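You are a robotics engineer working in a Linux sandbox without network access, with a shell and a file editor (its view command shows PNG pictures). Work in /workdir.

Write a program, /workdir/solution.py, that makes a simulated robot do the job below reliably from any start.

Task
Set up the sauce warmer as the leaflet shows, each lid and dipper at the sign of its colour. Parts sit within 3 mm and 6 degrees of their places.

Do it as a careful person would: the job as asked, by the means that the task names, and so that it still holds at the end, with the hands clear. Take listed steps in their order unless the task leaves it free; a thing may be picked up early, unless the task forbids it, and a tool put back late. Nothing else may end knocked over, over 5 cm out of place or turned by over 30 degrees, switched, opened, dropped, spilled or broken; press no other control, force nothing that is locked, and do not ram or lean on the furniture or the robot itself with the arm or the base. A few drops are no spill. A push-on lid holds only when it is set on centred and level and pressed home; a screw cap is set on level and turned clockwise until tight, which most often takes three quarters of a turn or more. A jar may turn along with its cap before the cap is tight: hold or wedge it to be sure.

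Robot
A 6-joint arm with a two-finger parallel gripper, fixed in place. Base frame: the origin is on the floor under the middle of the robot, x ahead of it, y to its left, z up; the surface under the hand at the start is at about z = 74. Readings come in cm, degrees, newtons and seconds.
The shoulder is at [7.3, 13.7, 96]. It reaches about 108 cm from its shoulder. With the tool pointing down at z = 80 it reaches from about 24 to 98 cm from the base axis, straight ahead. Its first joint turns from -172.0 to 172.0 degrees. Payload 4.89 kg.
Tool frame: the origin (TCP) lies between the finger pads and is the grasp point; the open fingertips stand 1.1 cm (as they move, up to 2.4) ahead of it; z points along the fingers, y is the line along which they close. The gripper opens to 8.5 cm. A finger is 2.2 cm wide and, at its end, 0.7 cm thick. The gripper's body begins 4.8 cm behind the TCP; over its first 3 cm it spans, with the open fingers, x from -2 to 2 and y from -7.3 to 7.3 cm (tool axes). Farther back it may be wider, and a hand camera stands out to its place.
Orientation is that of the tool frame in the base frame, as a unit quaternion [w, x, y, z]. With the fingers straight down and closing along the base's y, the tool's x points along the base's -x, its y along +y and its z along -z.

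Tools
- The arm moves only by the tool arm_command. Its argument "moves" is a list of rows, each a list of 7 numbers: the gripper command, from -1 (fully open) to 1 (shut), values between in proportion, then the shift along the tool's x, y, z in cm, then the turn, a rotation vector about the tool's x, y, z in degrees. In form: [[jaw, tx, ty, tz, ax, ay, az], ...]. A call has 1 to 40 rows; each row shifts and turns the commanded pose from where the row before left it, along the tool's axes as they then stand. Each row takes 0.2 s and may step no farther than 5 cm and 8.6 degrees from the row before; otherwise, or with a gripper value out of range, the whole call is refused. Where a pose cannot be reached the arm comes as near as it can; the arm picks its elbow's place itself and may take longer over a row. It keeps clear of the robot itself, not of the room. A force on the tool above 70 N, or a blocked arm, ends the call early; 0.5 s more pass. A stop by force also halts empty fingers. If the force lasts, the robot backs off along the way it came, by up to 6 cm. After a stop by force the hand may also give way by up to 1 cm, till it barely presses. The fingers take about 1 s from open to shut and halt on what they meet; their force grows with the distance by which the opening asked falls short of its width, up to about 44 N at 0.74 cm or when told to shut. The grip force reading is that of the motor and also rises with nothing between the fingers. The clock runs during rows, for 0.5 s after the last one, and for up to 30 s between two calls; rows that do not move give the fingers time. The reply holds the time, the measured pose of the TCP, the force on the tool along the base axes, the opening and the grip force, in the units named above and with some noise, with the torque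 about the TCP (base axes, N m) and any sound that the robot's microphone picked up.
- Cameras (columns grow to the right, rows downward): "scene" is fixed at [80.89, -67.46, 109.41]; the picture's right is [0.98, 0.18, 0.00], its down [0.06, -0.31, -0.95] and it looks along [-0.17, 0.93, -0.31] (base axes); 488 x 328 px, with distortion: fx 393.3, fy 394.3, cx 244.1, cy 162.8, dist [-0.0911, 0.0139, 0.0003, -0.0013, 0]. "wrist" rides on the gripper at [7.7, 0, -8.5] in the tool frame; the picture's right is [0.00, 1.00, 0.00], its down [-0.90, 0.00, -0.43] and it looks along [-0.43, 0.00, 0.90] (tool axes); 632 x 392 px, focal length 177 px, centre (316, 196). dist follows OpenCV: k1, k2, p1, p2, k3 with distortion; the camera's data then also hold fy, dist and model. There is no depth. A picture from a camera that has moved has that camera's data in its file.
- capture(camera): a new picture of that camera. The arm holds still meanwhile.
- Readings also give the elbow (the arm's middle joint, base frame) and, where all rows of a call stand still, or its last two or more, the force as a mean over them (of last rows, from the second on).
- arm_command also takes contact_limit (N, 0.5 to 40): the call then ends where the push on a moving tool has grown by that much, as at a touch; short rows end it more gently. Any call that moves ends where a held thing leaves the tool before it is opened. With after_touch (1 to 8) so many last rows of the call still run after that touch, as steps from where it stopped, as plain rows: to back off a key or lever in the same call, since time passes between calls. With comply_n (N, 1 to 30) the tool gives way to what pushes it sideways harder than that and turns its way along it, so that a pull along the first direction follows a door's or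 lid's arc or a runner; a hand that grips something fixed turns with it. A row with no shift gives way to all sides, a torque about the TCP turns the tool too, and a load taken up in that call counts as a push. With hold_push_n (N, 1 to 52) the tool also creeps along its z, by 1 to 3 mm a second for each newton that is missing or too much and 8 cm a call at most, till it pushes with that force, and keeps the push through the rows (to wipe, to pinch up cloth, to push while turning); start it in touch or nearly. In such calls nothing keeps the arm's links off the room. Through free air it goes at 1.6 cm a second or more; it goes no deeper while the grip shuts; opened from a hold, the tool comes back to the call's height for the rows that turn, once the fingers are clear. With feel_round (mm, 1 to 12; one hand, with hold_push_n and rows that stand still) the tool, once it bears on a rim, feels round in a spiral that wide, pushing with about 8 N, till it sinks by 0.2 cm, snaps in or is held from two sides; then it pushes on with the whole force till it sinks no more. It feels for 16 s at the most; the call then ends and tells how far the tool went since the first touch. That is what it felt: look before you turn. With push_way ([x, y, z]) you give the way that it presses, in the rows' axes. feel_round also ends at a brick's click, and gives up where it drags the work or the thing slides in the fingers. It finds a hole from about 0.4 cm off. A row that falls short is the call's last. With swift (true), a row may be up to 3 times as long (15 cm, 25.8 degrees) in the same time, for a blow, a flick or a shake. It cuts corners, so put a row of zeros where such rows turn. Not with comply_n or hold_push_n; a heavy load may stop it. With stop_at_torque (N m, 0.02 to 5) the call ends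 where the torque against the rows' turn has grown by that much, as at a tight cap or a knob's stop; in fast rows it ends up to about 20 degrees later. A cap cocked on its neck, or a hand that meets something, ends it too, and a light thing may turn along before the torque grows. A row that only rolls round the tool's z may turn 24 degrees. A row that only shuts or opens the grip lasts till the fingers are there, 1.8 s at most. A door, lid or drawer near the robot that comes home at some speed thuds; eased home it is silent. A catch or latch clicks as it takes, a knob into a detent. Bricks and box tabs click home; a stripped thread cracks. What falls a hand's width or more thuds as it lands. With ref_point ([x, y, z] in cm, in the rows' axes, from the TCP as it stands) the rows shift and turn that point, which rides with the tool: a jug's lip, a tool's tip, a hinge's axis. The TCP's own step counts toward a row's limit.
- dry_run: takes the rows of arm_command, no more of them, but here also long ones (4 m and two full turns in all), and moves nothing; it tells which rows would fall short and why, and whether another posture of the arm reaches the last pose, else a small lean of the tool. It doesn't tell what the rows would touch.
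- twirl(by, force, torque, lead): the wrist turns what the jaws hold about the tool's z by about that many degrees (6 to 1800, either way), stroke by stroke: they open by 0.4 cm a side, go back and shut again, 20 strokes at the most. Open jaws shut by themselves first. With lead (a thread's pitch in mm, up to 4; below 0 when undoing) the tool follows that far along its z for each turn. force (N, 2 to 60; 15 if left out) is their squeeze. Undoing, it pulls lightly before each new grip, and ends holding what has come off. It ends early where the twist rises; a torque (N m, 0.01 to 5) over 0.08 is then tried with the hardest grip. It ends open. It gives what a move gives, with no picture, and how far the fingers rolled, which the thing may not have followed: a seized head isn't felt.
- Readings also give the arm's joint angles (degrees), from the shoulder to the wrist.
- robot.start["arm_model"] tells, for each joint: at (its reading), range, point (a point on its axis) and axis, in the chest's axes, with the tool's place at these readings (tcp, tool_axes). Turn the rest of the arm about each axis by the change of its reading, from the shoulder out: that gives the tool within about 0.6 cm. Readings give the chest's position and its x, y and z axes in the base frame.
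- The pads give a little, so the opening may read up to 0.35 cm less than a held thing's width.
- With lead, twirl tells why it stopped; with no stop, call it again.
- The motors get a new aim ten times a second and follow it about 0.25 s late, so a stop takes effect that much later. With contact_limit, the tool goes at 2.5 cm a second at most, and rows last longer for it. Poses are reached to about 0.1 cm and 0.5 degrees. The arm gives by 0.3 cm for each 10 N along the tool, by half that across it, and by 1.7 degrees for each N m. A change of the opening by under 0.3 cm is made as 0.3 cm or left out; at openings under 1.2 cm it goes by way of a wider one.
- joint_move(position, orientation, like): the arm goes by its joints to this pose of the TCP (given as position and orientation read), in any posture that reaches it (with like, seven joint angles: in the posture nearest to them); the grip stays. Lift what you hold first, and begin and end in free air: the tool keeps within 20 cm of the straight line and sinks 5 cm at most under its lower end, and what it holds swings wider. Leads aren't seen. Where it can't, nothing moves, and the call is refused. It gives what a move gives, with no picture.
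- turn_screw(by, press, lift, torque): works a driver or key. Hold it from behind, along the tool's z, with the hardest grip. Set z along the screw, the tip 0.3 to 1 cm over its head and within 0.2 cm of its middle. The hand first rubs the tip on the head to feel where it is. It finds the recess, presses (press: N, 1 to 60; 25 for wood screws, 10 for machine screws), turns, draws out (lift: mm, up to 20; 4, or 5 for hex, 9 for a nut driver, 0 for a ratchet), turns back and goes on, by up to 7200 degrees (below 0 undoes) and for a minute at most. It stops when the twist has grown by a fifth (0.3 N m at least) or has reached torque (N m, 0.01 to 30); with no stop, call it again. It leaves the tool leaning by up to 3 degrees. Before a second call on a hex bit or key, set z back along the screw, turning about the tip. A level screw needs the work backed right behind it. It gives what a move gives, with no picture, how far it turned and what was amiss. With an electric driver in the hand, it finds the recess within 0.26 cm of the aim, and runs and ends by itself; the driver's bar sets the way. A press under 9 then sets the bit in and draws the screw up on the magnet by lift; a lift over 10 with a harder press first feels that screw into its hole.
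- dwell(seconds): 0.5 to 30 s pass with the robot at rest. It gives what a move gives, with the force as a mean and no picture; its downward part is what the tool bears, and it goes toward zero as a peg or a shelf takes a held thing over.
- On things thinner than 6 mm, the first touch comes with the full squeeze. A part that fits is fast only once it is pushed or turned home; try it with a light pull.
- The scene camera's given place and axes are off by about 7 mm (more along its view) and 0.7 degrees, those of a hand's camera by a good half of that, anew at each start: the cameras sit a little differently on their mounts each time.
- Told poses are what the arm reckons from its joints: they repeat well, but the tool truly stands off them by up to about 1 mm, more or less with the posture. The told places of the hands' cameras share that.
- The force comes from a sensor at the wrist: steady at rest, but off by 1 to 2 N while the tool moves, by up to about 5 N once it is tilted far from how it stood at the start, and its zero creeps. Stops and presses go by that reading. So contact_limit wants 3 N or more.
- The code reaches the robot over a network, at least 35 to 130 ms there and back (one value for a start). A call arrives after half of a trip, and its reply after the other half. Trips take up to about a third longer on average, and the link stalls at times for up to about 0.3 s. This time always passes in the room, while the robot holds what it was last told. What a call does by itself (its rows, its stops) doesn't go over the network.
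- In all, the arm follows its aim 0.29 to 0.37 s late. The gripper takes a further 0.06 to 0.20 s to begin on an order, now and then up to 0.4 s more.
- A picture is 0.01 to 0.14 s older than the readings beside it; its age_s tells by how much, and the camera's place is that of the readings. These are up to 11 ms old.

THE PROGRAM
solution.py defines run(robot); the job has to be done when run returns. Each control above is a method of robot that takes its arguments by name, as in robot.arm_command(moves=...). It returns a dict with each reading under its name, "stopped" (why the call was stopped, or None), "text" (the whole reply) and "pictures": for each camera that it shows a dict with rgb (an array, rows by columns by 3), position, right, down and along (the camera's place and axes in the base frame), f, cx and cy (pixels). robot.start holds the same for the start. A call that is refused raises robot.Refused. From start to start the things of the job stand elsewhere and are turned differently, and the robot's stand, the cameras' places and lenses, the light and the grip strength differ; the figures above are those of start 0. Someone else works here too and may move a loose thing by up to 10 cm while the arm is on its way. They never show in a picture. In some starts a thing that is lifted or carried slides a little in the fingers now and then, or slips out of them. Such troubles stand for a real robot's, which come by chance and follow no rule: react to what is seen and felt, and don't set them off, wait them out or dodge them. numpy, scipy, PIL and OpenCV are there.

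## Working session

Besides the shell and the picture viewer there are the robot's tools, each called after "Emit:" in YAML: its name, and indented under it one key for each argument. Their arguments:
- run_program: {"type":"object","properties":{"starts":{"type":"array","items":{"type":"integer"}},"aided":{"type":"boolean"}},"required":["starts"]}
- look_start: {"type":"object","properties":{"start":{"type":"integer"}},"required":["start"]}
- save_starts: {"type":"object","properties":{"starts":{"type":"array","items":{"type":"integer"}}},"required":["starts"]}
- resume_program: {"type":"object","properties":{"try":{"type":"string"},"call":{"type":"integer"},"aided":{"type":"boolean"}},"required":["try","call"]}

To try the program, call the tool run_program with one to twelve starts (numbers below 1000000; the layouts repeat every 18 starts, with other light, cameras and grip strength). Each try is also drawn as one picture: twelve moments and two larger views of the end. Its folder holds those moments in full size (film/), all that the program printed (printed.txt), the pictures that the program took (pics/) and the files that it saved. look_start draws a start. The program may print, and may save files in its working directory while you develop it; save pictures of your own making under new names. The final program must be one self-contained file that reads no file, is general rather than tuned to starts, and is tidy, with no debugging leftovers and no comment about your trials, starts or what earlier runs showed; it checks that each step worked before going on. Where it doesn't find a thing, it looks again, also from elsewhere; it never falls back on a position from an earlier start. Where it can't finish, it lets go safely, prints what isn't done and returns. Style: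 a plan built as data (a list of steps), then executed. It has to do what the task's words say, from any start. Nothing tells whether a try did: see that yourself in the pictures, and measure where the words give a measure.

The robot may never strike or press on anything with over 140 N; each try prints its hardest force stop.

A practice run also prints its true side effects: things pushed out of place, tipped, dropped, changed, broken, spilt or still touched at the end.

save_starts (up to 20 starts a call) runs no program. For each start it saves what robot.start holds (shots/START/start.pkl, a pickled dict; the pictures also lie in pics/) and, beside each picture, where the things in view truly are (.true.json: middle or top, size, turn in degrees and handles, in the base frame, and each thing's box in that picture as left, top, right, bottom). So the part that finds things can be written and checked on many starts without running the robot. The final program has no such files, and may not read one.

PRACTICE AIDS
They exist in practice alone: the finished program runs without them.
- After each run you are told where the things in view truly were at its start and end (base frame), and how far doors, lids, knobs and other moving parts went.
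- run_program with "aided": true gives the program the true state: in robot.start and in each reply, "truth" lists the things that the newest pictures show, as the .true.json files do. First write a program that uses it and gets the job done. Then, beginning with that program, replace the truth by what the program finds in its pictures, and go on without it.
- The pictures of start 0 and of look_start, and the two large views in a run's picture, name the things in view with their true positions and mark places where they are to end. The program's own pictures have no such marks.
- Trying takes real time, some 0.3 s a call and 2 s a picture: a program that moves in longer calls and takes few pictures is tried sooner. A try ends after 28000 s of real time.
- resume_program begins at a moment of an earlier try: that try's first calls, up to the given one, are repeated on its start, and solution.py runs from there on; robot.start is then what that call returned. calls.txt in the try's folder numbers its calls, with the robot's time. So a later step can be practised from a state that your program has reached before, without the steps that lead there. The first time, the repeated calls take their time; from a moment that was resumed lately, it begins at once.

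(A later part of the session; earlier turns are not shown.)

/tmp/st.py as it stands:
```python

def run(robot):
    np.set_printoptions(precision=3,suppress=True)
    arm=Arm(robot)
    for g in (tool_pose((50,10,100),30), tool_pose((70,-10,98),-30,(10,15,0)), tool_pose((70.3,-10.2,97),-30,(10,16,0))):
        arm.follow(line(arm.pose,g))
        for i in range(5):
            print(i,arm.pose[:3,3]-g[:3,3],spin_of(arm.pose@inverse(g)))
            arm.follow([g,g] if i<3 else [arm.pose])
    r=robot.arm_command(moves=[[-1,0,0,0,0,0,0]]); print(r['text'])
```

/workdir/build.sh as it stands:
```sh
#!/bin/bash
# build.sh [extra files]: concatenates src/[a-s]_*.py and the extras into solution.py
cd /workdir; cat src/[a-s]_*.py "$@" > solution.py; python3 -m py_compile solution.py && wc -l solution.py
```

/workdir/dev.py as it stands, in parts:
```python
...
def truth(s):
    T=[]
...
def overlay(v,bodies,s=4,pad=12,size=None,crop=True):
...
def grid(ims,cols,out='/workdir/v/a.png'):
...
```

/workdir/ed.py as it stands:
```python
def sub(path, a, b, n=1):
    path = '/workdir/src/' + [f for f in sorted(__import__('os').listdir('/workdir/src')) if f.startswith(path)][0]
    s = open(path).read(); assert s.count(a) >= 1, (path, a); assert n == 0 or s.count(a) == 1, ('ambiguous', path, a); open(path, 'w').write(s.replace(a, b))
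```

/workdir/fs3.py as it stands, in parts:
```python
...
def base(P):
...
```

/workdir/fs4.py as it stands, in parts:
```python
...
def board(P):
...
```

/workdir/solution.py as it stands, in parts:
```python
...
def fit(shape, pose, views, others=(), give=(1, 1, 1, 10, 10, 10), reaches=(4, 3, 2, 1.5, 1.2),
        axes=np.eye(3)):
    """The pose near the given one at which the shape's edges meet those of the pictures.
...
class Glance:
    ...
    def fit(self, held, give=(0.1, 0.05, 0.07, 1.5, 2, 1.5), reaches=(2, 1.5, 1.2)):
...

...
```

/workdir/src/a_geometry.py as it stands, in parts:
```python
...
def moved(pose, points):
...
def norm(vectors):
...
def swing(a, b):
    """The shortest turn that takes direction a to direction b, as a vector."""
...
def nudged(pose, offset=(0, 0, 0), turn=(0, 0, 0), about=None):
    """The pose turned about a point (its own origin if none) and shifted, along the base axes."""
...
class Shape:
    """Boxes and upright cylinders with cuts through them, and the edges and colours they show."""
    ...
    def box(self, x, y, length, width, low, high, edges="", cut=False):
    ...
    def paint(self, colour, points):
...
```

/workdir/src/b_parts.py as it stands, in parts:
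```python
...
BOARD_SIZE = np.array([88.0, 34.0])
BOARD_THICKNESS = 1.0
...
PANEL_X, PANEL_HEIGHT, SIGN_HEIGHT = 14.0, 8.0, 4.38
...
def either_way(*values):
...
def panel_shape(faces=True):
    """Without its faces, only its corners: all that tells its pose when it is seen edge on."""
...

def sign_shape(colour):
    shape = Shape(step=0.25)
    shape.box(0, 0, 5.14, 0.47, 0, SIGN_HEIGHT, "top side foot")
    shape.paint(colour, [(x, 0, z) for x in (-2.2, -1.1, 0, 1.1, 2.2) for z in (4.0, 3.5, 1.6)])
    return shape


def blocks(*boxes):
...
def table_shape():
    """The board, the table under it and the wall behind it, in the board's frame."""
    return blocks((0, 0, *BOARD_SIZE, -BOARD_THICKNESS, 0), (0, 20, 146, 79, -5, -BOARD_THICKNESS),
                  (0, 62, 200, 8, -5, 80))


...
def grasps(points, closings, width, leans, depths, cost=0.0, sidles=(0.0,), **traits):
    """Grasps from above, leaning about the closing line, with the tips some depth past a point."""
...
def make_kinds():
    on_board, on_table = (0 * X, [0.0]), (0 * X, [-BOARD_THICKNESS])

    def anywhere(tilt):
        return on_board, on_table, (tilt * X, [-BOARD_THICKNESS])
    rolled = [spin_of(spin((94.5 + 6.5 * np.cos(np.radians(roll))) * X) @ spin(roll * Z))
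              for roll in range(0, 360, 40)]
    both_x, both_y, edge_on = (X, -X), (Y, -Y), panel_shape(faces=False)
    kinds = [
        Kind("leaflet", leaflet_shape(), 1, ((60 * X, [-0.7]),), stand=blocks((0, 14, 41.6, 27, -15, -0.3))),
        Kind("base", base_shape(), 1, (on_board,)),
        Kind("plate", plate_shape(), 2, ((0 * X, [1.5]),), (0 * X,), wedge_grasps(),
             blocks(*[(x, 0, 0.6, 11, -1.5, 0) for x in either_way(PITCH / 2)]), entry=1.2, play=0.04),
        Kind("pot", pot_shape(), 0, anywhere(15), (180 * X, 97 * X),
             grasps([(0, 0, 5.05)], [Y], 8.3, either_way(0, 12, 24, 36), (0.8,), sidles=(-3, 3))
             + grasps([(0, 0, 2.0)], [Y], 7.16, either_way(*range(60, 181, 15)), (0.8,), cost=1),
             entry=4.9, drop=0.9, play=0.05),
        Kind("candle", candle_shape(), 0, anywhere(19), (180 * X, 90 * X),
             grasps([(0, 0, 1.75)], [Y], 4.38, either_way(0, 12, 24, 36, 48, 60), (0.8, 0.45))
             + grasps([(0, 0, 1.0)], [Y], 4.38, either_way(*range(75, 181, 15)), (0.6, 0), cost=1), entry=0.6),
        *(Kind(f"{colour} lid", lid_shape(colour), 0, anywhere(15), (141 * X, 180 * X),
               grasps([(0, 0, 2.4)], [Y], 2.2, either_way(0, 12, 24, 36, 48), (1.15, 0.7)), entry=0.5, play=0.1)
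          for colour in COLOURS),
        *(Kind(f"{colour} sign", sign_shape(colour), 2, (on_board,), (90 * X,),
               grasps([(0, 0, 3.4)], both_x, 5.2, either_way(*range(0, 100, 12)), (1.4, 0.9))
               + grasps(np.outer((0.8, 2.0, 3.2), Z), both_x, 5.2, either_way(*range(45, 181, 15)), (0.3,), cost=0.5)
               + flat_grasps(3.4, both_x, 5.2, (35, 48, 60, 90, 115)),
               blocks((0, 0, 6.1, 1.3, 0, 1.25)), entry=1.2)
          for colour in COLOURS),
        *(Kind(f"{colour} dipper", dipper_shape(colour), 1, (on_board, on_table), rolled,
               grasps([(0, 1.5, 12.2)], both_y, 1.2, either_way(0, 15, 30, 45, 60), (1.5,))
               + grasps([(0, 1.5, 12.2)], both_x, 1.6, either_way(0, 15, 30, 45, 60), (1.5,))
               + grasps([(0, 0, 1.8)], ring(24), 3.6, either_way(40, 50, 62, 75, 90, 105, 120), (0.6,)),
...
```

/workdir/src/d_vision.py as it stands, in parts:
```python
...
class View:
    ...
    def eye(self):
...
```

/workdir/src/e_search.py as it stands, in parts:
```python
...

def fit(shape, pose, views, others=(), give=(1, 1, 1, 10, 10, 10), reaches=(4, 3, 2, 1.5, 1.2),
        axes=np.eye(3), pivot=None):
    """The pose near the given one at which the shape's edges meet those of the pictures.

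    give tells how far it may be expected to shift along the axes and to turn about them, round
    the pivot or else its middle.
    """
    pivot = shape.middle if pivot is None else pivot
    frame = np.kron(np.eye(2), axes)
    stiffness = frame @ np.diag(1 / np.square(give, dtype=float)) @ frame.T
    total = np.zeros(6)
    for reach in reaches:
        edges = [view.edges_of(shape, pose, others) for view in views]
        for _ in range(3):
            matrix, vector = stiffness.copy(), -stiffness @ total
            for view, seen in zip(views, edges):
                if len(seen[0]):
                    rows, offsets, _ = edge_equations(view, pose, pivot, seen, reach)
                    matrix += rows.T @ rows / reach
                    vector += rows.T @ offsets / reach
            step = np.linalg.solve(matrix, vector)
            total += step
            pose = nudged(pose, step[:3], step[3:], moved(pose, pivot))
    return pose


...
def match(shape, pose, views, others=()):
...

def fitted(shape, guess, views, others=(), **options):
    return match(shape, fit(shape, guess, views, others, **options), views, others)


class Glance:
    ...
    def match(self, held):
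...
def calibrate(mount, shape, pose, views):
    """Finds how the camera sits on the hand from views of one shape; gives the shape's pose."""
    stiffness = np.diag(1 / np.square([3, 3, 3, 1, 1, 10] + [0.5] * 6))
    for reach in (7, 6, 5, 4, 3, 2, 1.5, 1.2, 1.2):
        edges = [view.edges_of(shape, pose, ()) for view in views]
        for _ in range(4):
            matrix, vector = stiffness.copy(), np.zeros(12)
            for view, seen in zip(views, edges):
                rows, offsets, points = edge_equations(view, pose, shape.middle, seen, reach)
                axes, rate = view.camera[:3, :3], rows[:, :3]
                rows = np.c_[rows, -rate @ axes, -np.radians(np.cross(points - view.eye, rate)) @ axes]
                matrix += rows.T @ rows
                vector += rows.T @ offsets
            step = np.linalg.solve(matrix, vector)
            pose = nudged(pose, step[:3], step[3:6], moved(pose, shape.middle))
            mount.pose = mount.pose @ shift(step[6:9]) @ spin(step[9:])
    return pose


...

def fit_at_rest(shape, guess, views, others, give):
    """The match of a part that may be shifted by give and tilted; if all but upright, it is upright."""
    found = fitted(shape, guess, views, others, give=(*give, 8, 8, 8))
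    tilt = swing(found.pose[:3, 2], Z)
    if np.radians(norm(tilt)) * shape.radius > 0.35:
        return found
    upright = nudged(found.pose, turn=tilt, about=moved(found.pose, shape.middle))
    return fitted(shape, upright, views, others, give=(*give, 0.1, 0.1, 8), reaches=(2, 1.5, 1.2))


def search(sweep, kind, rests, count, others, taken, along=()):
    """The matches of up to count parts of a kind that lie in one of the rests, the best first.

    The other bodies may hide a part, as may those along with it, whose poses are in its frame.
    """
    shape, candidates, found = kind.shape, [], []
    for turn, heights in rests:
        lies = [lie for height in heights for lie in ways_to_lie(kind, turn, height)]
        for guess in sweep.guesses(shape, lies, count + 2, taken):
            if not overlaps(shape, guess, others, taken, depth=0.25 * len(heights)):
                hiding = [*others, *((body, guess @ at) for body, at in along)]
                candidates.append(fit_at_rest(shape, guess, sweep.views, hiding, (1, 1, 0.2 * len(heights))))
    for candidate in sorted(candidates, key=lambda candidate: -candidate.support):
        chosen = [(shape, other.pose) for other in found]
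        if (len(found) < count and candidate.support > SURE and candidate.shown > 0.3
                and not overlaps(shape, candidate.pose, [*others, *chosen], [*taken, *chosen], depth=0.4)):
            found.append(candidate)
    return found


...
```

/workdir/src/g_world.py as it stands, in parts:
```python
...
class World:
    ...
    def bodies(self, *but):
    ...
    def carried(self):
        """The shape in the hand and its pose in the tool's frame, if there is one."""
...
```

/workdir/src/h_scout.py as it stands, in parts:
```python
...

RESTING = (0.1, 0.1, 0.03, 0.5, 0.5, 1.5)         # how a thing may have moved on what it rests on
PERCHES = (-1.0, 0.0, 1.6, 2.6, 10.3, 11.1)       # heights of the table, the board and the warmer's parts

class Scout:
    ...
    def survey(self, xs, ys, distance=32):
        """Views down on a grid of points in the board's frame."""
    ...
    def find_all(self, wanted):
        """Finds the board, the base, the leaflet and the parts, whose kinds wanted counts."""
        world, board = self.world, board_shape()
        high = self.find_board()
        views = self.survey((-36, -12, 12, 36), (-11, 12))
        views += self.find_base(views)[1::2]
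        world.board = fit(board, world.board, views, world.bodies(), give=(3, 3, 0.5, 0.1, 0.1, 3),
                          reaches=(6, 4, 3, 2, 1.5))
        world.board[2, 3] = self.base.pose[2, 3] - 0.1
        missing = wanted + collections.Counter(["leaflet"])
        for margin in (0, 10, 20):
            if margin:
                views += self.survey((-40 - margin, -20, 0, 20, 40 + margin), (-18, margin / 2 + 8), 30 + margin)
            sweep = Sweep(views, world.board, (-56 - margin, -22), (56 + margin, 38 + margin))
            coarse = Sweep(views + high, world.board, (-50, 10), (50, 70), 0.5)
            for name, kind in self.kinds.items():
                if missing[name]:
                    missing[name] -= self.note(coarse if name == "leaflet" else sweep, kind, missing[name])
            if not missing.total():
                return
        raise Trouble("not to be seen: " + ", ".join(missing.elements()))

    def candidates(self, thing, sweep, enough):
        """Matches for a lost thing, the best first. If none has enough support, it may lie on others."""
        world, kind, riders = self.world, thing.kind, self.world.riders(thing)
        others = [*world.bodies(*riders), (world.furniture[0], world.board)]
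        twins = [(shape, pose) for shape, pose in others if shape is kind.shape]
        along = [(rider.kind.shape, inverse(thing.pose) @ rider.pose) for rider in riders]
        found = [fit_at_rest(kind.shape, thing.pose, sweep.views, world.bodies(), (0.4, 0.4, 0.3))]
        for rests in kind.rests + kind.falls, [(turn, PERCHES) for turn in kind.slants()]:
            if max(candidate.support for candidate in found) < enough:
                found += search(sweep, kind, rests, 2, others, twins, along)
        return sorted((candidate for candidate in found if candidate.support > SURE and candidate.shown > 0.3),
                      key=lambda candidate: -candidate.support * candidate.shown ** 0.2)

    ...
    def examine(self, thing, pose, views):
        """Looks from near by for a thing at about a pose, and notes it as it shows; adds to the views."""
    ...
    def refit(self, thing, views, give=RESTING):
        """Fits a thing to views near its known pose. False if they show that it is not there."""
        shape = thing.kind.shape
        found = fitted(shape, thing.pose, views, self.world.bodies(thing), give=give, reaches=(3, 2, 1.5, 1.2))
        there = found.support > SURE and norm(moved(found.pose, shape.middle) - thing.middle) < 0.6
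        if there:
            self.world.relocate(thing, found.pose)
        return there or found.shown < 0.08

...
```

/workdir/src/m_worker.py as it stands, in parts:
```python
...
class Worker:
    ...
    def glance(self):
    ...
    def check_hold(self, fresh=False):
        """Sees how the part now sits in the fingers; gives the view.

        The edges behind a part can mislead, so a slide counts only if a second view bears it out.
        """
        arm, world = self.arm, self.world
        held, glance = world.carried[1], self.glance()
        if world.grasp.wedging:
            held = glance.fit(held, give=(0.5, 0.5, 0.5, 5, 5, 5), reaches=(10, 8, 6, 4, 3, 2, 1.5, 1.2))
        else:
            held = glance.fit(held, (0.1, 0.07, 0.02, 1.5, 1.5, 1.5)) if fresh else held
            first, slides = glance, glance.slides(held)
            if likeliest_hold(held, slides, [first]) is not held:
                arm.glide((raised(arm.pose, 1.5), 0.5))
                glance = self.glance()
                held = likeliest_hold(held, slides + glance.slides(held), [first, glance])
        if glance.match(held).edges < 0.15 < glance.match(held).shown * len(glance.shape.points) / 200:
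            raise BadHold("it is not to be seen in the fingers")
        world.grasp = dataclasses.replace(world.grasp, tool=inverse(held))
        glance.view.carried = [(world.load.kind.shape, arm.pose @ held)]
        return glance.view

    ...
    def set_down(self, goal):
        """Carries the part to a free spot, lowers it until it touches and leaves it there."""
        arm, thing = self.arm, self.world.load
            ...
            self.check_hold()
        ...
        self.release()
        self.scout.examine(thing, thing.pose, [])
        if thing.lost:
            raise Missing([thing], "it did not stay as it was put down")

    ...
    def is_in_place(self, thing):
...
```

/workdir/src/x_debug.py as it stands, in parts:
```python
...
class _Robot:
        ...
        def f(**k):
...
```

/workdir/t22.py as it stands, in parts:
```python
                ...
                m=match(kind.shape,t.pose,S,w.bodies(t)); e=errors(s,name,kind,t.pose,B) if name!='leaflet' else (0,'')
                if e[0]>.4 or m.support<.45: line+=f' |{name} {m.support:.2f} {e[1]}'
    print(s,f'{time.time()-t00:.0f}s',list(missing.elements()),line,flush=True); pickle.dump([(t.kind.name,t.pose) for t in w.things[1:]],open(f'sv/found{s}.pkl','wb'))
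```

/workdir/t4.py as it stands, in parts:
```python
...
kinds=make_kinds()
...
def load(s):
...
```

```bash
cd /workdir; cat t4.py st.py; python3 - <<'E'
exec(open('dev.py').read())
for t in truth(0): print(t['name'], t['foot_top_z'], t['tilt'])
E
```

```text
from dev import *
kinds=make_kinds()
TN={'candle':'warming candle','pot':'sauce pot','panel':'end panel','plate':'top plate'}
def tname(k,n):
    if k in TN: return n==TN[k]
    c,w=k.split(); return n.startswith(c) and n.endswith(w)
def load(s):
    B,m,V=survey(s); B,P,m.pose=pickle.load(open(f'sv/cal{s}.pkl','rb')); B[2,3]=P[2,3]-.1
    return B,P,V
def errors(s,name,k,g,B):
    T=[t for t in truth(s) if tname(name,t['name'])]; c=moved(g,k.shape.middle)
    if name=='panel': T=[dict(centre=moved(true_board(s),(21,y,4.6)),tilt=0,yaw=heading(true_board(s))) for y in (-2,10.9)]
    if not T: return 0.0,f'@{moved(inverse(B),c)}'
    t=min(T,key=lambda t:norm(c-t['centre'])); d=c-t['centre']
    tilt=angle_between(g[:3,2],Z); e=f"{d} t{tilt:.0f}/{t['tilt']}"
    if k.symmetry and t['tilt']<30: e+=f" y{wrapped((heading(g)-t['yaw'])*k.symmetry)/k.symmetry:.0f}"
    return norm(d),e
ORDER=['leaflet','plate','pot','candle']+[f'{c} {w}' for w in ('lid','sign','dipper') for c in COLOURS]+['panel']
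if __name__=='__main__':
  for s in map(int,sys.argv[1:]):
    B,P,V=load(s); S=V['survey']+V['cal'][1::2]; t00=time.time(); found=[]
    sw=Sweep(S,B,(-56,-22),(56,38)); others=[(kinds['base'].shape,P)]; line=''
    for name in ORDER:
        k=kinds[name]
        n={'candle':3,'pot':3,'panel':2}.get(name,1); t=time.time()
        if name=='leaflet': R=search(Sweep(S+V['high'],B,(-40,10),(40,70),.5),k,k.rests,2,others)
        else: R=search(sw,k,k.rests,n+1,others,k.stand)
        if len(R)<n or R[n-1][0]<.33: R=sorted(R+search(sw,k,[(t_,h) for t_ in k.tumbles for h in (0,-1)],n,others),key=lambda r:-r[0])
        line+=f' |{name} '
        for i,(m,p) in enumerate(R[:n+1]):
            e=errors(s,name,k,p,B) if name!='leaflet' else (1,f'{(inverse(B)@p)[:3,3]}{spin_of(spin(-heading(p)*Z)@p)}')
            if i<n: others.append((k.shape,p)); found.append((name,p)); line+=f'{m*100:.0f}'+(f'<<{e[1]}>>' if e[0]>.45 else '')+' '
            else: line+=f'({m*100:.0f}'+(f'{moved(inverse(B),p[:3,3]).round()}' if m>.4 else '')+')'
        if time.time()-t>3: line+=f'[{time.time()-t:.0f}s]'
    print(s,f'{time.time()-t00:.0f}s',line,flush=True); pickle.dump(found,open(f'sv/found{s}.pkl','wb'))
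# offline: W = state('runs/X/stateN.pkl')
from dev import *
class Fake:
    def __init__(s, start): s.start = start
def state(path):
    D = pickle.load(open('/workdir/' + path, 'rb')); s = Worker(Fake(D['start']), make_plan())
    w = s.world; T = [Thing(s.scout.kinds[n], p, pl, h and 'v2' in D) for n, p, pl, h in D['things']]; w.things = list(T); s.scout.base = [t for t in T if t.kind.name == 'base'][0]
    w.stands = {T[i]: (T[i].kind.stand, p) for i, p in D['stands'].items()}; w.board = D['board']; w.furniture = [table_shape()]; s.arm.mount.pose = D['mount']; s.arm.jaw = D['jaw']; s.arm.note(D['rep'])
    s.seated = {n: T[i] for n, i in D['seated'].items()}
    if D['load']: w.load = w.things.pop(); w.grasp = Grasp(*D['load'][:5])
    return s
def named(W, n): return [t for t in W.world.things if t.kind.name == n]
plan = {s.name: s for s in make_plan()}
warmer base [75.0, 79.0] 0
warming candle [75.0, 77.2] 0
sauce pot [73.5, 81.3] 18
yellow knob lid [73.4, 79.2] 16
yellow dipper [73.7, 78.0] 88
yellow dhal sign [75.0, 79.4] 0
warming candle [73.7, 77.6] 18
sauce pot [75.0, 80.2] 0
green knob lid [73.7, 79.0] 15
green dipper [75.0, 89.0] 0
green chutney sign [75.0, 79.4] 0
warming candle [73.7, 77.7] 18
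sauce pot [75.0, 80.2] 0
red knob lid [73.3, 79.4] 16
red dipper [75.0, 89.0] 0
red sambal sign [75.0, 79.4] 0
```

```bash
cd /workdir; cat > /tmp/e.py <<'E'
from ed import sub
# 1 hold test
sub('m_', "if glance.match(held).edges < 0.15 < glance.match(held).shown * len(glance.shape.points) / 200:",
          "if glance.match(held).edges < 0.15 and world.load.kind.steady:")
# 2 sign profile
sub('b_', '''def sign_shape(colour):
    shape = Shape(step=0.25)
    shape.box(0, 0, 5.14, 0.47, 0, SIGN_HEIGHT, "top side foot")
    shape.paint(colour, [(x, 0, z) for x in (-2.2, -1.1, 0, 1.1, 2.2) for z in (4.0, 3.5, 1.6)])
''', '''def sign_shape(colour, rows=(4.0, 3.5, 1.6)):
    """Its colour is looked for in rows at some heights."""
    shape = Shape(step=0.25)
    shape.box(0, 0, 5.14, 0.47, 0, SIGN_HEIGHT, "top side foot")
    shape.paint(colour, [(x, 0, z) for x in (-2.2, -1.1, 0, 1.1, 2.2) for z in rows])
''')
sub('b_', "grasps([(0, 0, 3.4)], both_x, 5.2, either_way(*range(0, 100, 12)), (1.4, 0.9))",
          "grasps([(0, 0, 3.4)], both_x, 5.2, either_way(*range(0, 100, 12)), (1.4, 0.9),\n                      profile=sign_shape(colour, [0.35]))")
# 3, 4 levels
sub('b_', '''    """The board, the table under it and the wall behind it, in the board's frame."""
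    return blocks((0, 0, *BOARD_SIZE, -BOARD_THICKNESS, 0), (0, 20, 146, 79, -5, -BOARD_THICKNESS),
''', '''    """The board and the table, sunk a little under what lies on them, and the wall, in the board's frame."""
    return blocks((0, 0, *BOARD_SIZE, -2, -0.1), (0, 20, 146, 79, -5, -0.1 - BOARD_THICKNESS),
''')
sub('h_', "world.board[2, 3] = self.base.pose[2, 3] - 0.1", "world.board[2, 3] = self.base.pose[2, 3]")
sub('b_', '((60 * X, [-0.7]),)', '((60 * X, [-0.8]),)')
sub('e_', '''def fit_at_rest(shape, guess, views, others, give):
    """The match of a part that may be shifted by give and tilted; if all but upright, it is upright."""
    found = fitted(shape, guess, views, others, give=(*give, 8, 8, 8))
    tilt = swing(found.pose[:3, 2], Z)
    if np.radians(norm(tilt)) * shape.radius > 0.35:
        return found
    upright = nudged(found.pose, turn=tilt, about=moved(found.pose, shape.middle))
    return fitted(shape, upright, views, others, give=(*give, 0.1, 0.1, 8), reaches=(2, 1.5, 1.2))
''', '''def fit_at_rest(kind, guess, sweep, others, give):
    """The match of a part that may be shifted by give and tilted.

    If it all but stands upright, it does; and so for standing on the board or the table.
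    """
    shape, views = kind.shape, sweep.views
    found = fitted(shape, guess, views, others, give=(*give, 8, 8, 8))
    tilt = swing(found.pose[:3, 2], Z)
    if norm(tilt) > max(np.degrees(0.35 / shape.radius), 0 if kind.tumbles else 5):
        return found
    upright = nudged(found.pose, turn=tilt, about=moved(found.pose, shape.middle))
    for floor in sweep.frame[2, 3] - np.array([0, BOARD_THICKNESS]):
        if abs(upright[2, 3] - floor) < 0.4 and kind.tumbles:
            upright[2, 3], give = floor, (*give[:2], 0.01)
    return fitted(shape, upright, views, others, give=(*give, 0.01, 0.01, 8), reaches=(2, 1.5, 1.2))
''')
sub('e_', "fit_at_rest(shape, guess, sweep.views, hiding, (1, 1, 0.2 * len(heights)))", "fit_at_rest(kind, guess, sweep, hiding, (1, 1, 0.2 * len(heights)))")
sub('h_', "fit_at_rest(kind.shape, thing.pose, sweep.views, world.bodies(), (0.4, 0.4, 0.3))", "fit_at_rest(kind, thing.pose, sweep, world.bodies(), (0.4, 0.4, 0.3))")
sub('e_', "[3, 3, 3, 1, 1, 10] + [0.5] * 6", "[3, 3, 3, 0.001, 0.001, 10] + [0.5] * 6")
sub('e_', '''from views of one shape; gives the shape's pose."""''', '''from views of one level shape; gives the shape's pose."""''')
sub('h_', '''        shape = thing.kind.shape
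        found = fitted(shape, thing.pose, views, self.world.bodies(thing), give=give, reaches=(3, 2, 1.5, 1.2))
''', '''        shape, give = thing.kind.shape, SLIDING if thing is self.base else give
        found = fitted(shape, thing.pose, views, self.world.bodies(thing), give=give, reaches=(3, 2, 1.5, 1.2))
''')
sub('h_', '''RESTING = (0.1, 0.1, 0.03, 0.5, 0.5, 1.5)         # how a thing may have moved on what it rests on
''', '''RESTING = (0.1, 0.1, 0.02, 0.5, 0.5, 1.5)         # how a thing may have moved on what it rests on
SLIDING = (0.1, 0.1, 0.002, 0.005, 0.005, 1.5)    # and the base, which stays flat on the board
''')
sub('m_', '''            self.scout.examine(thing, thing.pose, [])
        if not self.is_in_place(thing):
''', '''            views = []
            self.scout.examine(thing, thing.pose, views)
            self.scout.refit(self.scout.base, views, carrying=False)
        if not self.is_in_place(thing):
''')
E
python3 /tmp/e.py; grep -n "relocate\|riders" src/*.py
```

```text
src/g_world.py:106:    def riders(self, thing):
src/g_world.py:110:    def relocate(self, thing, pose):
src/g_world.py:112:        for other in [thing, *self.riders(thing)]:
src/h_scout.py:123:        world, kind, riders = self.world, thing.kind, self.world.riders(thing)
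src/h_scout.py:124:        others = [*world.bodies(*riders), (world.furniture[0], world.board)]
src/h_scout.py:126:        along = [(rider.kind.shape, inverse(thing.pose) @ rider.pose) for rider in riders]
src/h_scout.py:143:        world.relocate(thing, pose)
src/h_scout.py:150:            world.relocate(thing, right_way_up(found.pose, near or views) if "sign" in thing.kind.name else found.pose)
src/h_scout.py:167:            world.relocate(thing, last)
src/h_scout.py:176:            self.world.relocate(thing, found.pose)
```

```bash
cd /workdir; cat > /tmp/e.py <<'E'
from ed import sub
sub('e_', " < 0.4 and kind.tumbles:", " < 0.4:")
sub('m_', '''            views = []
            self.scout.examine(thing, thing.pose, views)
            self.scout.refit(self.scout.base, views, carrying=False)
''', '''            self.scout.examine(thing, thing.pose, [])
''')
sub('h_', '''        views += near
        thing.lost = True
''', '''        views += near
        if thing.place is not None:
            self.refit(self.base, near)
        thing.lost = True
''')
sub('x_', "panel_shape(False) if D['load'][7] else None", "next(g.profile for g in w.load.kind.grasps if g.profile) if D['load'][7] else None")
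sub('x_', "    b = s.arm.pose @ s.world.carried[1]; v = f(s, **k); t = s.world.load;", "    h0 = s.world.carried[1]; v = f(s, **k); b = s.arm.pose @ h0; t = s.world.load;")
E
python3 /tmp/e.py; sed -i 's/B\[2,3\]=P\[2,3\]-.1/P=shift(P[:3,3])@spin(heading(P)*Z); B[2,3]=P[2,3]/' t4.py
cat > t40.py <<'E'
from st import *
from t4 import load, errors, tname
# z of upright parts over the base's z, without the snap, and xy errors
import collections
R=collections.defaultdict(list)
for s in map(int,sys.argv[1:]):
    B,P,V=load(s); S=V['survey']+V['cal'][1::2]; F=pickle.load(open(f'sv/found{s}.pkl','rb')); kinds=make_kinds()
    bodies=[(kinds[n].shape,p) for n,p in F]+[(kinds['base'].shape,P)]+[(kinds[n].stand,p) for n,p in F if kinds[n].stand]
    for n,p in F:
        if p[2,2]>.999 and n not in('plate',):
            k=kinds[n]; q=fit(k.shape,p,S,[b for b in bodies if b[1] is not p or b[0] is not k.shape],give=(1,1,.5,.01,.01,8),reaches=(2,1.5,1.2))
            z=q[2,3]-P[2,3]; R[n.split()[-1]].append(z if z>-.6 else z+1)
for n,v in R.items(): print(n,len(v),np.mean(v).round(2),np.std(v).round(2),np.min(v).round(2),np.max(v).round(2))
E
python3 t40.py $(seq 0 17)
```

```text
pot 43 -0.02 0.05 -0.3 0.05
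candle 32 0.06 0.03 -0.01 0.12
sign 40 -0.02 0.06 -0.17 0.09
dipper 49 -0.04 0.09 -0.23 0.14
panel 36 0.02 0.04 -0.1 0.07
lid 38 -0.05 0.04 -0.13 0.01
```

```bash
cd /workdir; (python3 t22.py 0 1 2 3 4 5 6 7 8 > /tmp/a.txt 2>&1 &  python3 t22.py 9 10 11 12 13 14 15 16 17 > /tmp/b.txt 2>&1; wait); cat /tmp/a.txt /tmp/b.txt; cat t17.py
```

```text
0 62s []  |panel 0.68 [-0.25  0.24  0.21] t0/0 y1
1 67s [] 
2 34s [] 
3 70s []  |green dipper 0.43 [ 0.11 -0.02  0.21] t0/0 y6
4 33s [] 
5 40s [] 
6 39s [] 
7 41s []  |green lid 0.43 [-0.07 -0.08  0.1 ] t14/16 |green dipper 0.40 [-0.04 -0.19  0.19] t0/0 y7
8 39s [] 
9 65s [] 
10 46s [] 
11 42s [] 
12 36s []  |yellow dipper 0.41 [-0.04  0.03  0.24] t0/0 y-4
13 42s []  |panel 0.68 [-0.33  0.15  0.23] t0/0 y0
14 38s [] 
15 36s []  |green sign 0.54 [0.23 0.32 0.34] t11/0 y3 |green dipper 0.45 [ 0.19 -0.04  0.22] t0/0 y7 |yellow dipper 0.40 [ 0.26 -0.07  0.22] t0/0 y6
16 43s []  |green sign 0.37 [ 0.04 -0.04  0.19] t0/0 y2
17 66s [] 
from t16 import *
def layout(s):
    start=pickle.load(open(f'shots/{s}/start.pkl','rb')); W=Worker(Fake(start),make_plan()); w=W.world
    B,P,m=pickle.load(open(f'sv/cal{s}.pkl','rb')); B[2,3]=P[2,3]-.1; w.board=B; w.furniture=[table_shape()]; W.scout.base=Thing(W.scout.kinds['base'],P); w.things=[W.scout.base]
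    for n,p in pickle.load(open(f'sv/found{s}.pkl','rb')):
        if n=='base': continue
        t=Thing(W.scout.kinds[n],p); w.things.append(t)
        if t.kind.stand: w.stands[t]=t.kind.stand,p
    return W
if __name__=='__main__':
    for s in map(int,sys.argv[1:]): print('==',s,flush=True); simulate(layout(s),False)
```

```bash
cd /workdir; cat > /tmp/e.py <<'E'
from ed import sub
sub('e_', '''    if norm(tilt) > max(np.degrees(0.35 / shape.radius), 0 if kind.tumbles else 5):
        return found
''', '''    if norm(tilt) > 14:
        return found
''')
sub('e_', '''    return fitted(shape, upright, views, others, give=(*give, 0.01, 0.01, 8), reaches=(2, 1.5, 1.2))
''', '''    level = fitted(shape, upright, views, others, give=(*give, 0.01, 0.01, 8), reaches=(3, 2, 1.5, 1.2))
    leans = kind.tumbles and np.radians(norm(tilt)) * shape.radius > 0.35 and found.support > level.support + 0.05
    return found if leans else level
''')
E
python3 /tmp/e.py; sed -i 's/B\[2,3\]=P\[2,3\]-.1/P=shift(P[:3,3])@spin(heading(P)*Z); B[2,3]=P[2,3]/' t17.py
sed -i 's/if e\[0\]>.4 or m.support<.45/if e[0]>.4 or m.support<.45 or (e[1] and "\/" in e[1] and abs(eval(e[1].split("] t")[1].split()[0].replace("\/","-")))>4)/' t22.py
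(python3 t22.py 0 1 2 3 4 5 6 7 8 > /tmp/a.txt 2>&1 &  python3 t22.py 9 10 11 12 13 14 15 16 17 > /tmp/b.txt 2>&1; wait); cat /tmp/a.txt /tmp/b.txt
```

```text
0 68s []  |panel 0.68 [-0.25  0.24  0.21] t0/0 y0
1 73s [] 
2 51s [] 
3 66s []  |green dipper 0.43 [ 0.12 -0.02  0.21] t0/0 y5
4 41s [] 
5 50s [] 
6 49s [] 
7 35s []  |green lid 0.43 [-0.07 -0.08  0.1 ] t14/16 |green sign 0.54 [0.17 0.17 0.07] t11/0 y3 |green dipper 0.40 [-0.04 -0.19  0.19] t0/0 y7
8 34s [] 
9 73s [] 
10 48s [] 
11 48s [] 
12 49s []  |yellow dipper 0.42 [-0.05  0.03  0.24] t0/0 y-4
13 47s []  |panel 0.68 [-0.33  0.15  0.23] t0/0 y0
14 54s [] 
15 54s []  |green dipper 0.44 [ 0.19 -0.04  0.22] t0/0 y8 |yellow dipper 0.41 [ 0.26 -0.07  0.22] t0/0 y6
16 44s []  |green sign 0.36 [ 0.05 -0.04  0.19] t0/0 y2
17 48s [] 
```

```bash
cd /workdir; cat > /tmp/e.py <<'E'
from ed import sub
sub('e_', '''    """The match of a part that may be shifted by give and tilted.
''', '''    """The match of a part that may be shifted and turned by give.
''')
sub('e_', "found = fitted(shape, guess, views, others, give=(*give, 8, 8, 8))", "found = fitted(shape, guess, views, others, give)")
sub('e_', "upright[2, 3], give = floor, (*give[:2], 0.01)", "upright[2, 3], give = floor, (*give[:2], 0.01)")
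sub('e_', "level = fitted(shape, upright, views, others, give=(*give, 0.01, 0.01, 8), reaches=(3, 2, 1.5, 1.2))", "level = fitted(shape, upright, views, others, (*give[:3], 0.01, 0.01, 8), (3, 2, 1.5, 1.2))")
sub('e_', '''def fitted(shape, guess, views, others=(), **options):
    return match(shape, fit(shape, guess, views, others, **options), views, others)
''', '''def fitted(shape, guess, views, others, give, reaches=(4, 3, 2, 1.5, 1.2)):
    return match(shape, fit(shape, guess, views, others, give, reaches), views, others)
''')
sub('e_', '''def fit(shape, pose, views, others=(), give=(1, 1, 1, 10, 10, 10), reaches=(4, 3, 2, 1.5, 1.2),
        axes=np.eye(3), pivot=None):''', '''def fit(shape, pose, views, others, give, reaches, axes=np.eye(3), pivot=None):''')
sub('e_', '''    The other bodies may hide a part, as may those along with it, whose poses are in its frame.
    """
    shape, candidates, found = kind.shape, [], []
''', '''    The other bodies may hide a part, as may those along with it, whose poses are in its frame and
    which keep it from tilting.
    """
    shape, tilt, candidates, found = kind.shape, 0.5 if along else 8, [], []
''')
sub('e_', "(1, 1, 0.2 * len(heights))))", "(1, 1, 0.2 * len(heights), tilt, tilt, 8)))")
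sub('h_', "(0.4, 0.4, 0.3))]", "(0.4, 0.4, 0.3, 8, 8, 8))]")
E
python3 /tmp/e.py; (python3 t22.py 7 15 16 3 0 > /tmp/a.txt 2>&1 &  python3 t17.py 0 1 6 10 14 16 9 > /tmp/b.txt 2>&1; wait); cat /tmp/a.txt; cut -c1-200 /tmp/b.txt | head -80
```

```text
7 34s []  |green lid 0.43 [-0.07 -0.08  0.1 ] t14/16 |green sign 0.39 [0.01 0.13 0.22] t0/0 y5 |green dipper 0.40 [-0.04 -0.19  0.19] t0/0 y7
15 34s []  |green dipper 0.44 [ 0.19 -0.04  0.22] t0/0 y8 |yellow dipper 0.41 [ 0.26 -0.07  0.22] t0/0 y6
16 33s []  |green sign 0.36 [ 0.04 -0.03  0.19] t0/0 y1
3 56s []  |green dipper 0.43 [ 0.12 -0.02  0.21] t0/0 y5
0 52s []  |panel 0.68 [-0.25  0.24  0.21] t0/0 y0
== 0
yellow dipper* cost 2.0 w3.6 lean 3/3 clr 1.4/2.1 hid 0.00 cam [-2. -8.] route 21 29 h 13/18 9.9s 0.3s
yellow dipper* cost 3.2 w3.6 lean 48/40 clr 1.5/0.9 hid 0.00 cam [-7. -9.] route 11 19 h 3/5 7.9s 0.1s
== 1
right candle*  cost 4.3 w4.38 lean 31/48 clr 1.0/0.9 hid 0.00 cam [-0.  1.] route 17 12 h 4/6 9.6s 0.1s
yellow dipper* cost 4.8 w3.6 lean 26/62 clr 1.0/0.7 hid 0.00 cam [4. 1.] route 41 31 h 10/24 2.8s 0.4s
== 6
right pot*     cost 1.5 w8.3 lean 24/24 clr 3.0/3.0 hid 0.00 cam [ 2. -3.] route 23 19 h 4/4 4.1s 0.2s
== 10
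right candle*  cost 4.0 w4.38 lean 32/48 clr 1.1/0.9 hid 0.00 cam [0. 1.] route 21 15 h 7/14 7.0s 0.1s
== 14
green lid      cost 5.1 w2.2 lean 48/48 clr 1.3/0.9 hid 0.08 cam [-3. 11.] route 20 22 h 16/18 1.5s 0.2s
== 16
right pot*     cost 2.3 w8.3 lean 36/36 clr 2.1/2.9 hid 0.00 cam [-1.  0.] route 23 16 h 4/4 2.7s 0.1s
== 9
yellow dipper* cost 3.1 w3.6 lean 9/9 clr 0.9/1.7 hid 0.00 cam [-7. -2.] route 16 20 h 13/15 9.0s 0.2s
yellow dipper* cost 3.2 w3.6 lean 49/40 clr 1.3/0.9 hid 0.00 cam [-8. -8.] route 12 18 h 3/5 11.6s 0.1s
```

```bash
cd /workdir; grep -h "^\[[0-9][0-9]\?\]   search" runs/0[23]*/log.txt | sort | uniq | cut -c1-110 | head -40; cat > t41.py <<'E'
from st import *
from t4 import load
s=int(sys.argv[1]); name=sys.argv[2]
B,P,V=load(s); S=V['survey']+V['cal'][1::2]; F=pickle.load(open(f'sv/found{s}.pkl','rb')); kinds=make_kinds()
bodies=[(kinds[n].shape,p) for n,p in F if n!=name]+[(kinds['base'].shape,P)]+[(kinds[n].stand,p) for n,p in F if kinds[n].stand]
p=[p for n,p in F if n==name][0]; sh=kinds[name].shape; print(match(sh,p,S,bodies)); ims=[]
for v in S:
    m=match(sh,p,[v],bodies)
    if m.shown>.1: print(round(m.edges,2),round(m.colours,2),round(m.shown,2),round(norm(v.eye-p[:3,3]))); ims.append(overlay(v,[(sh,p)],size=(300,240)))
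grid(ims,4)
E
python3 t41.py 16 'green sign'
```

```text
[51]   search green dipper 2 ['e0.40 c1.0 s3.3'] 2s
[51]   search green dipper 2 ['e0.44 c1.0 s3.2'] 3s
[51]   search green sign 1 ['e0.49 c0.9 s1.5'] 1s
[51]   search yellow dipper 2 ['e0.46 c1.0 s3.4'] 1s
[51]   search yellow dipper 2 [] 1s
[51]   search yellow dipper 2 [] 2s
Match(pose=array([[ 1.  , -0.02,  0.  , 67.54],
       [ 0.02,  1.  ,  0.  , 31.97],
       [-0.  , -0.  ,  1.  , 75.2 ],
       [ 0.  ,  0.  ,  0.  ,  1.  ]]), edges=np.float64(0.5705297651002746), colours=np.float32(0.8971316), shown=0.926829268292683)
0.5 1.0 0.42 37
0.63 1.0 0.35 34
```

View /workdir/v/a.png

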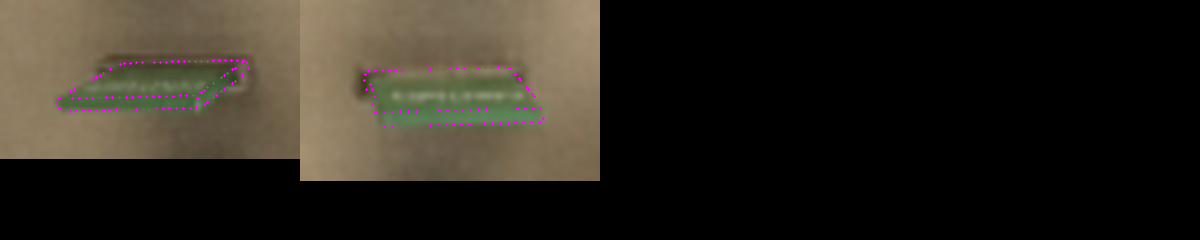

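```bash
cd /workdir; cat > /tmp/e.py <<'E'
from ed import sub
sub('h_', '''        for margin in (0, 10, 20):
            if margin:
                views += self.survey((-40 - margin, -20, 0, 20, 40 + margin), (-18, margin / 2 + 8), 30 + margin)
''', '''        for margin, xs, ys, distance in ((0, (), (), 0), (8, (-46, -24, 0, 24, 46), (-16, 0, 16), 26),
                                         (20, (-60, -30, 0, 30, 60), (-18, 20), 44)):
            views += self.survey(xs, ys, distance)
''')
E
python3 /tmp/e.py; ./build.sh src/x_debug.py; cp -r src src_bak_036
```

```text
2095 solution.py
```

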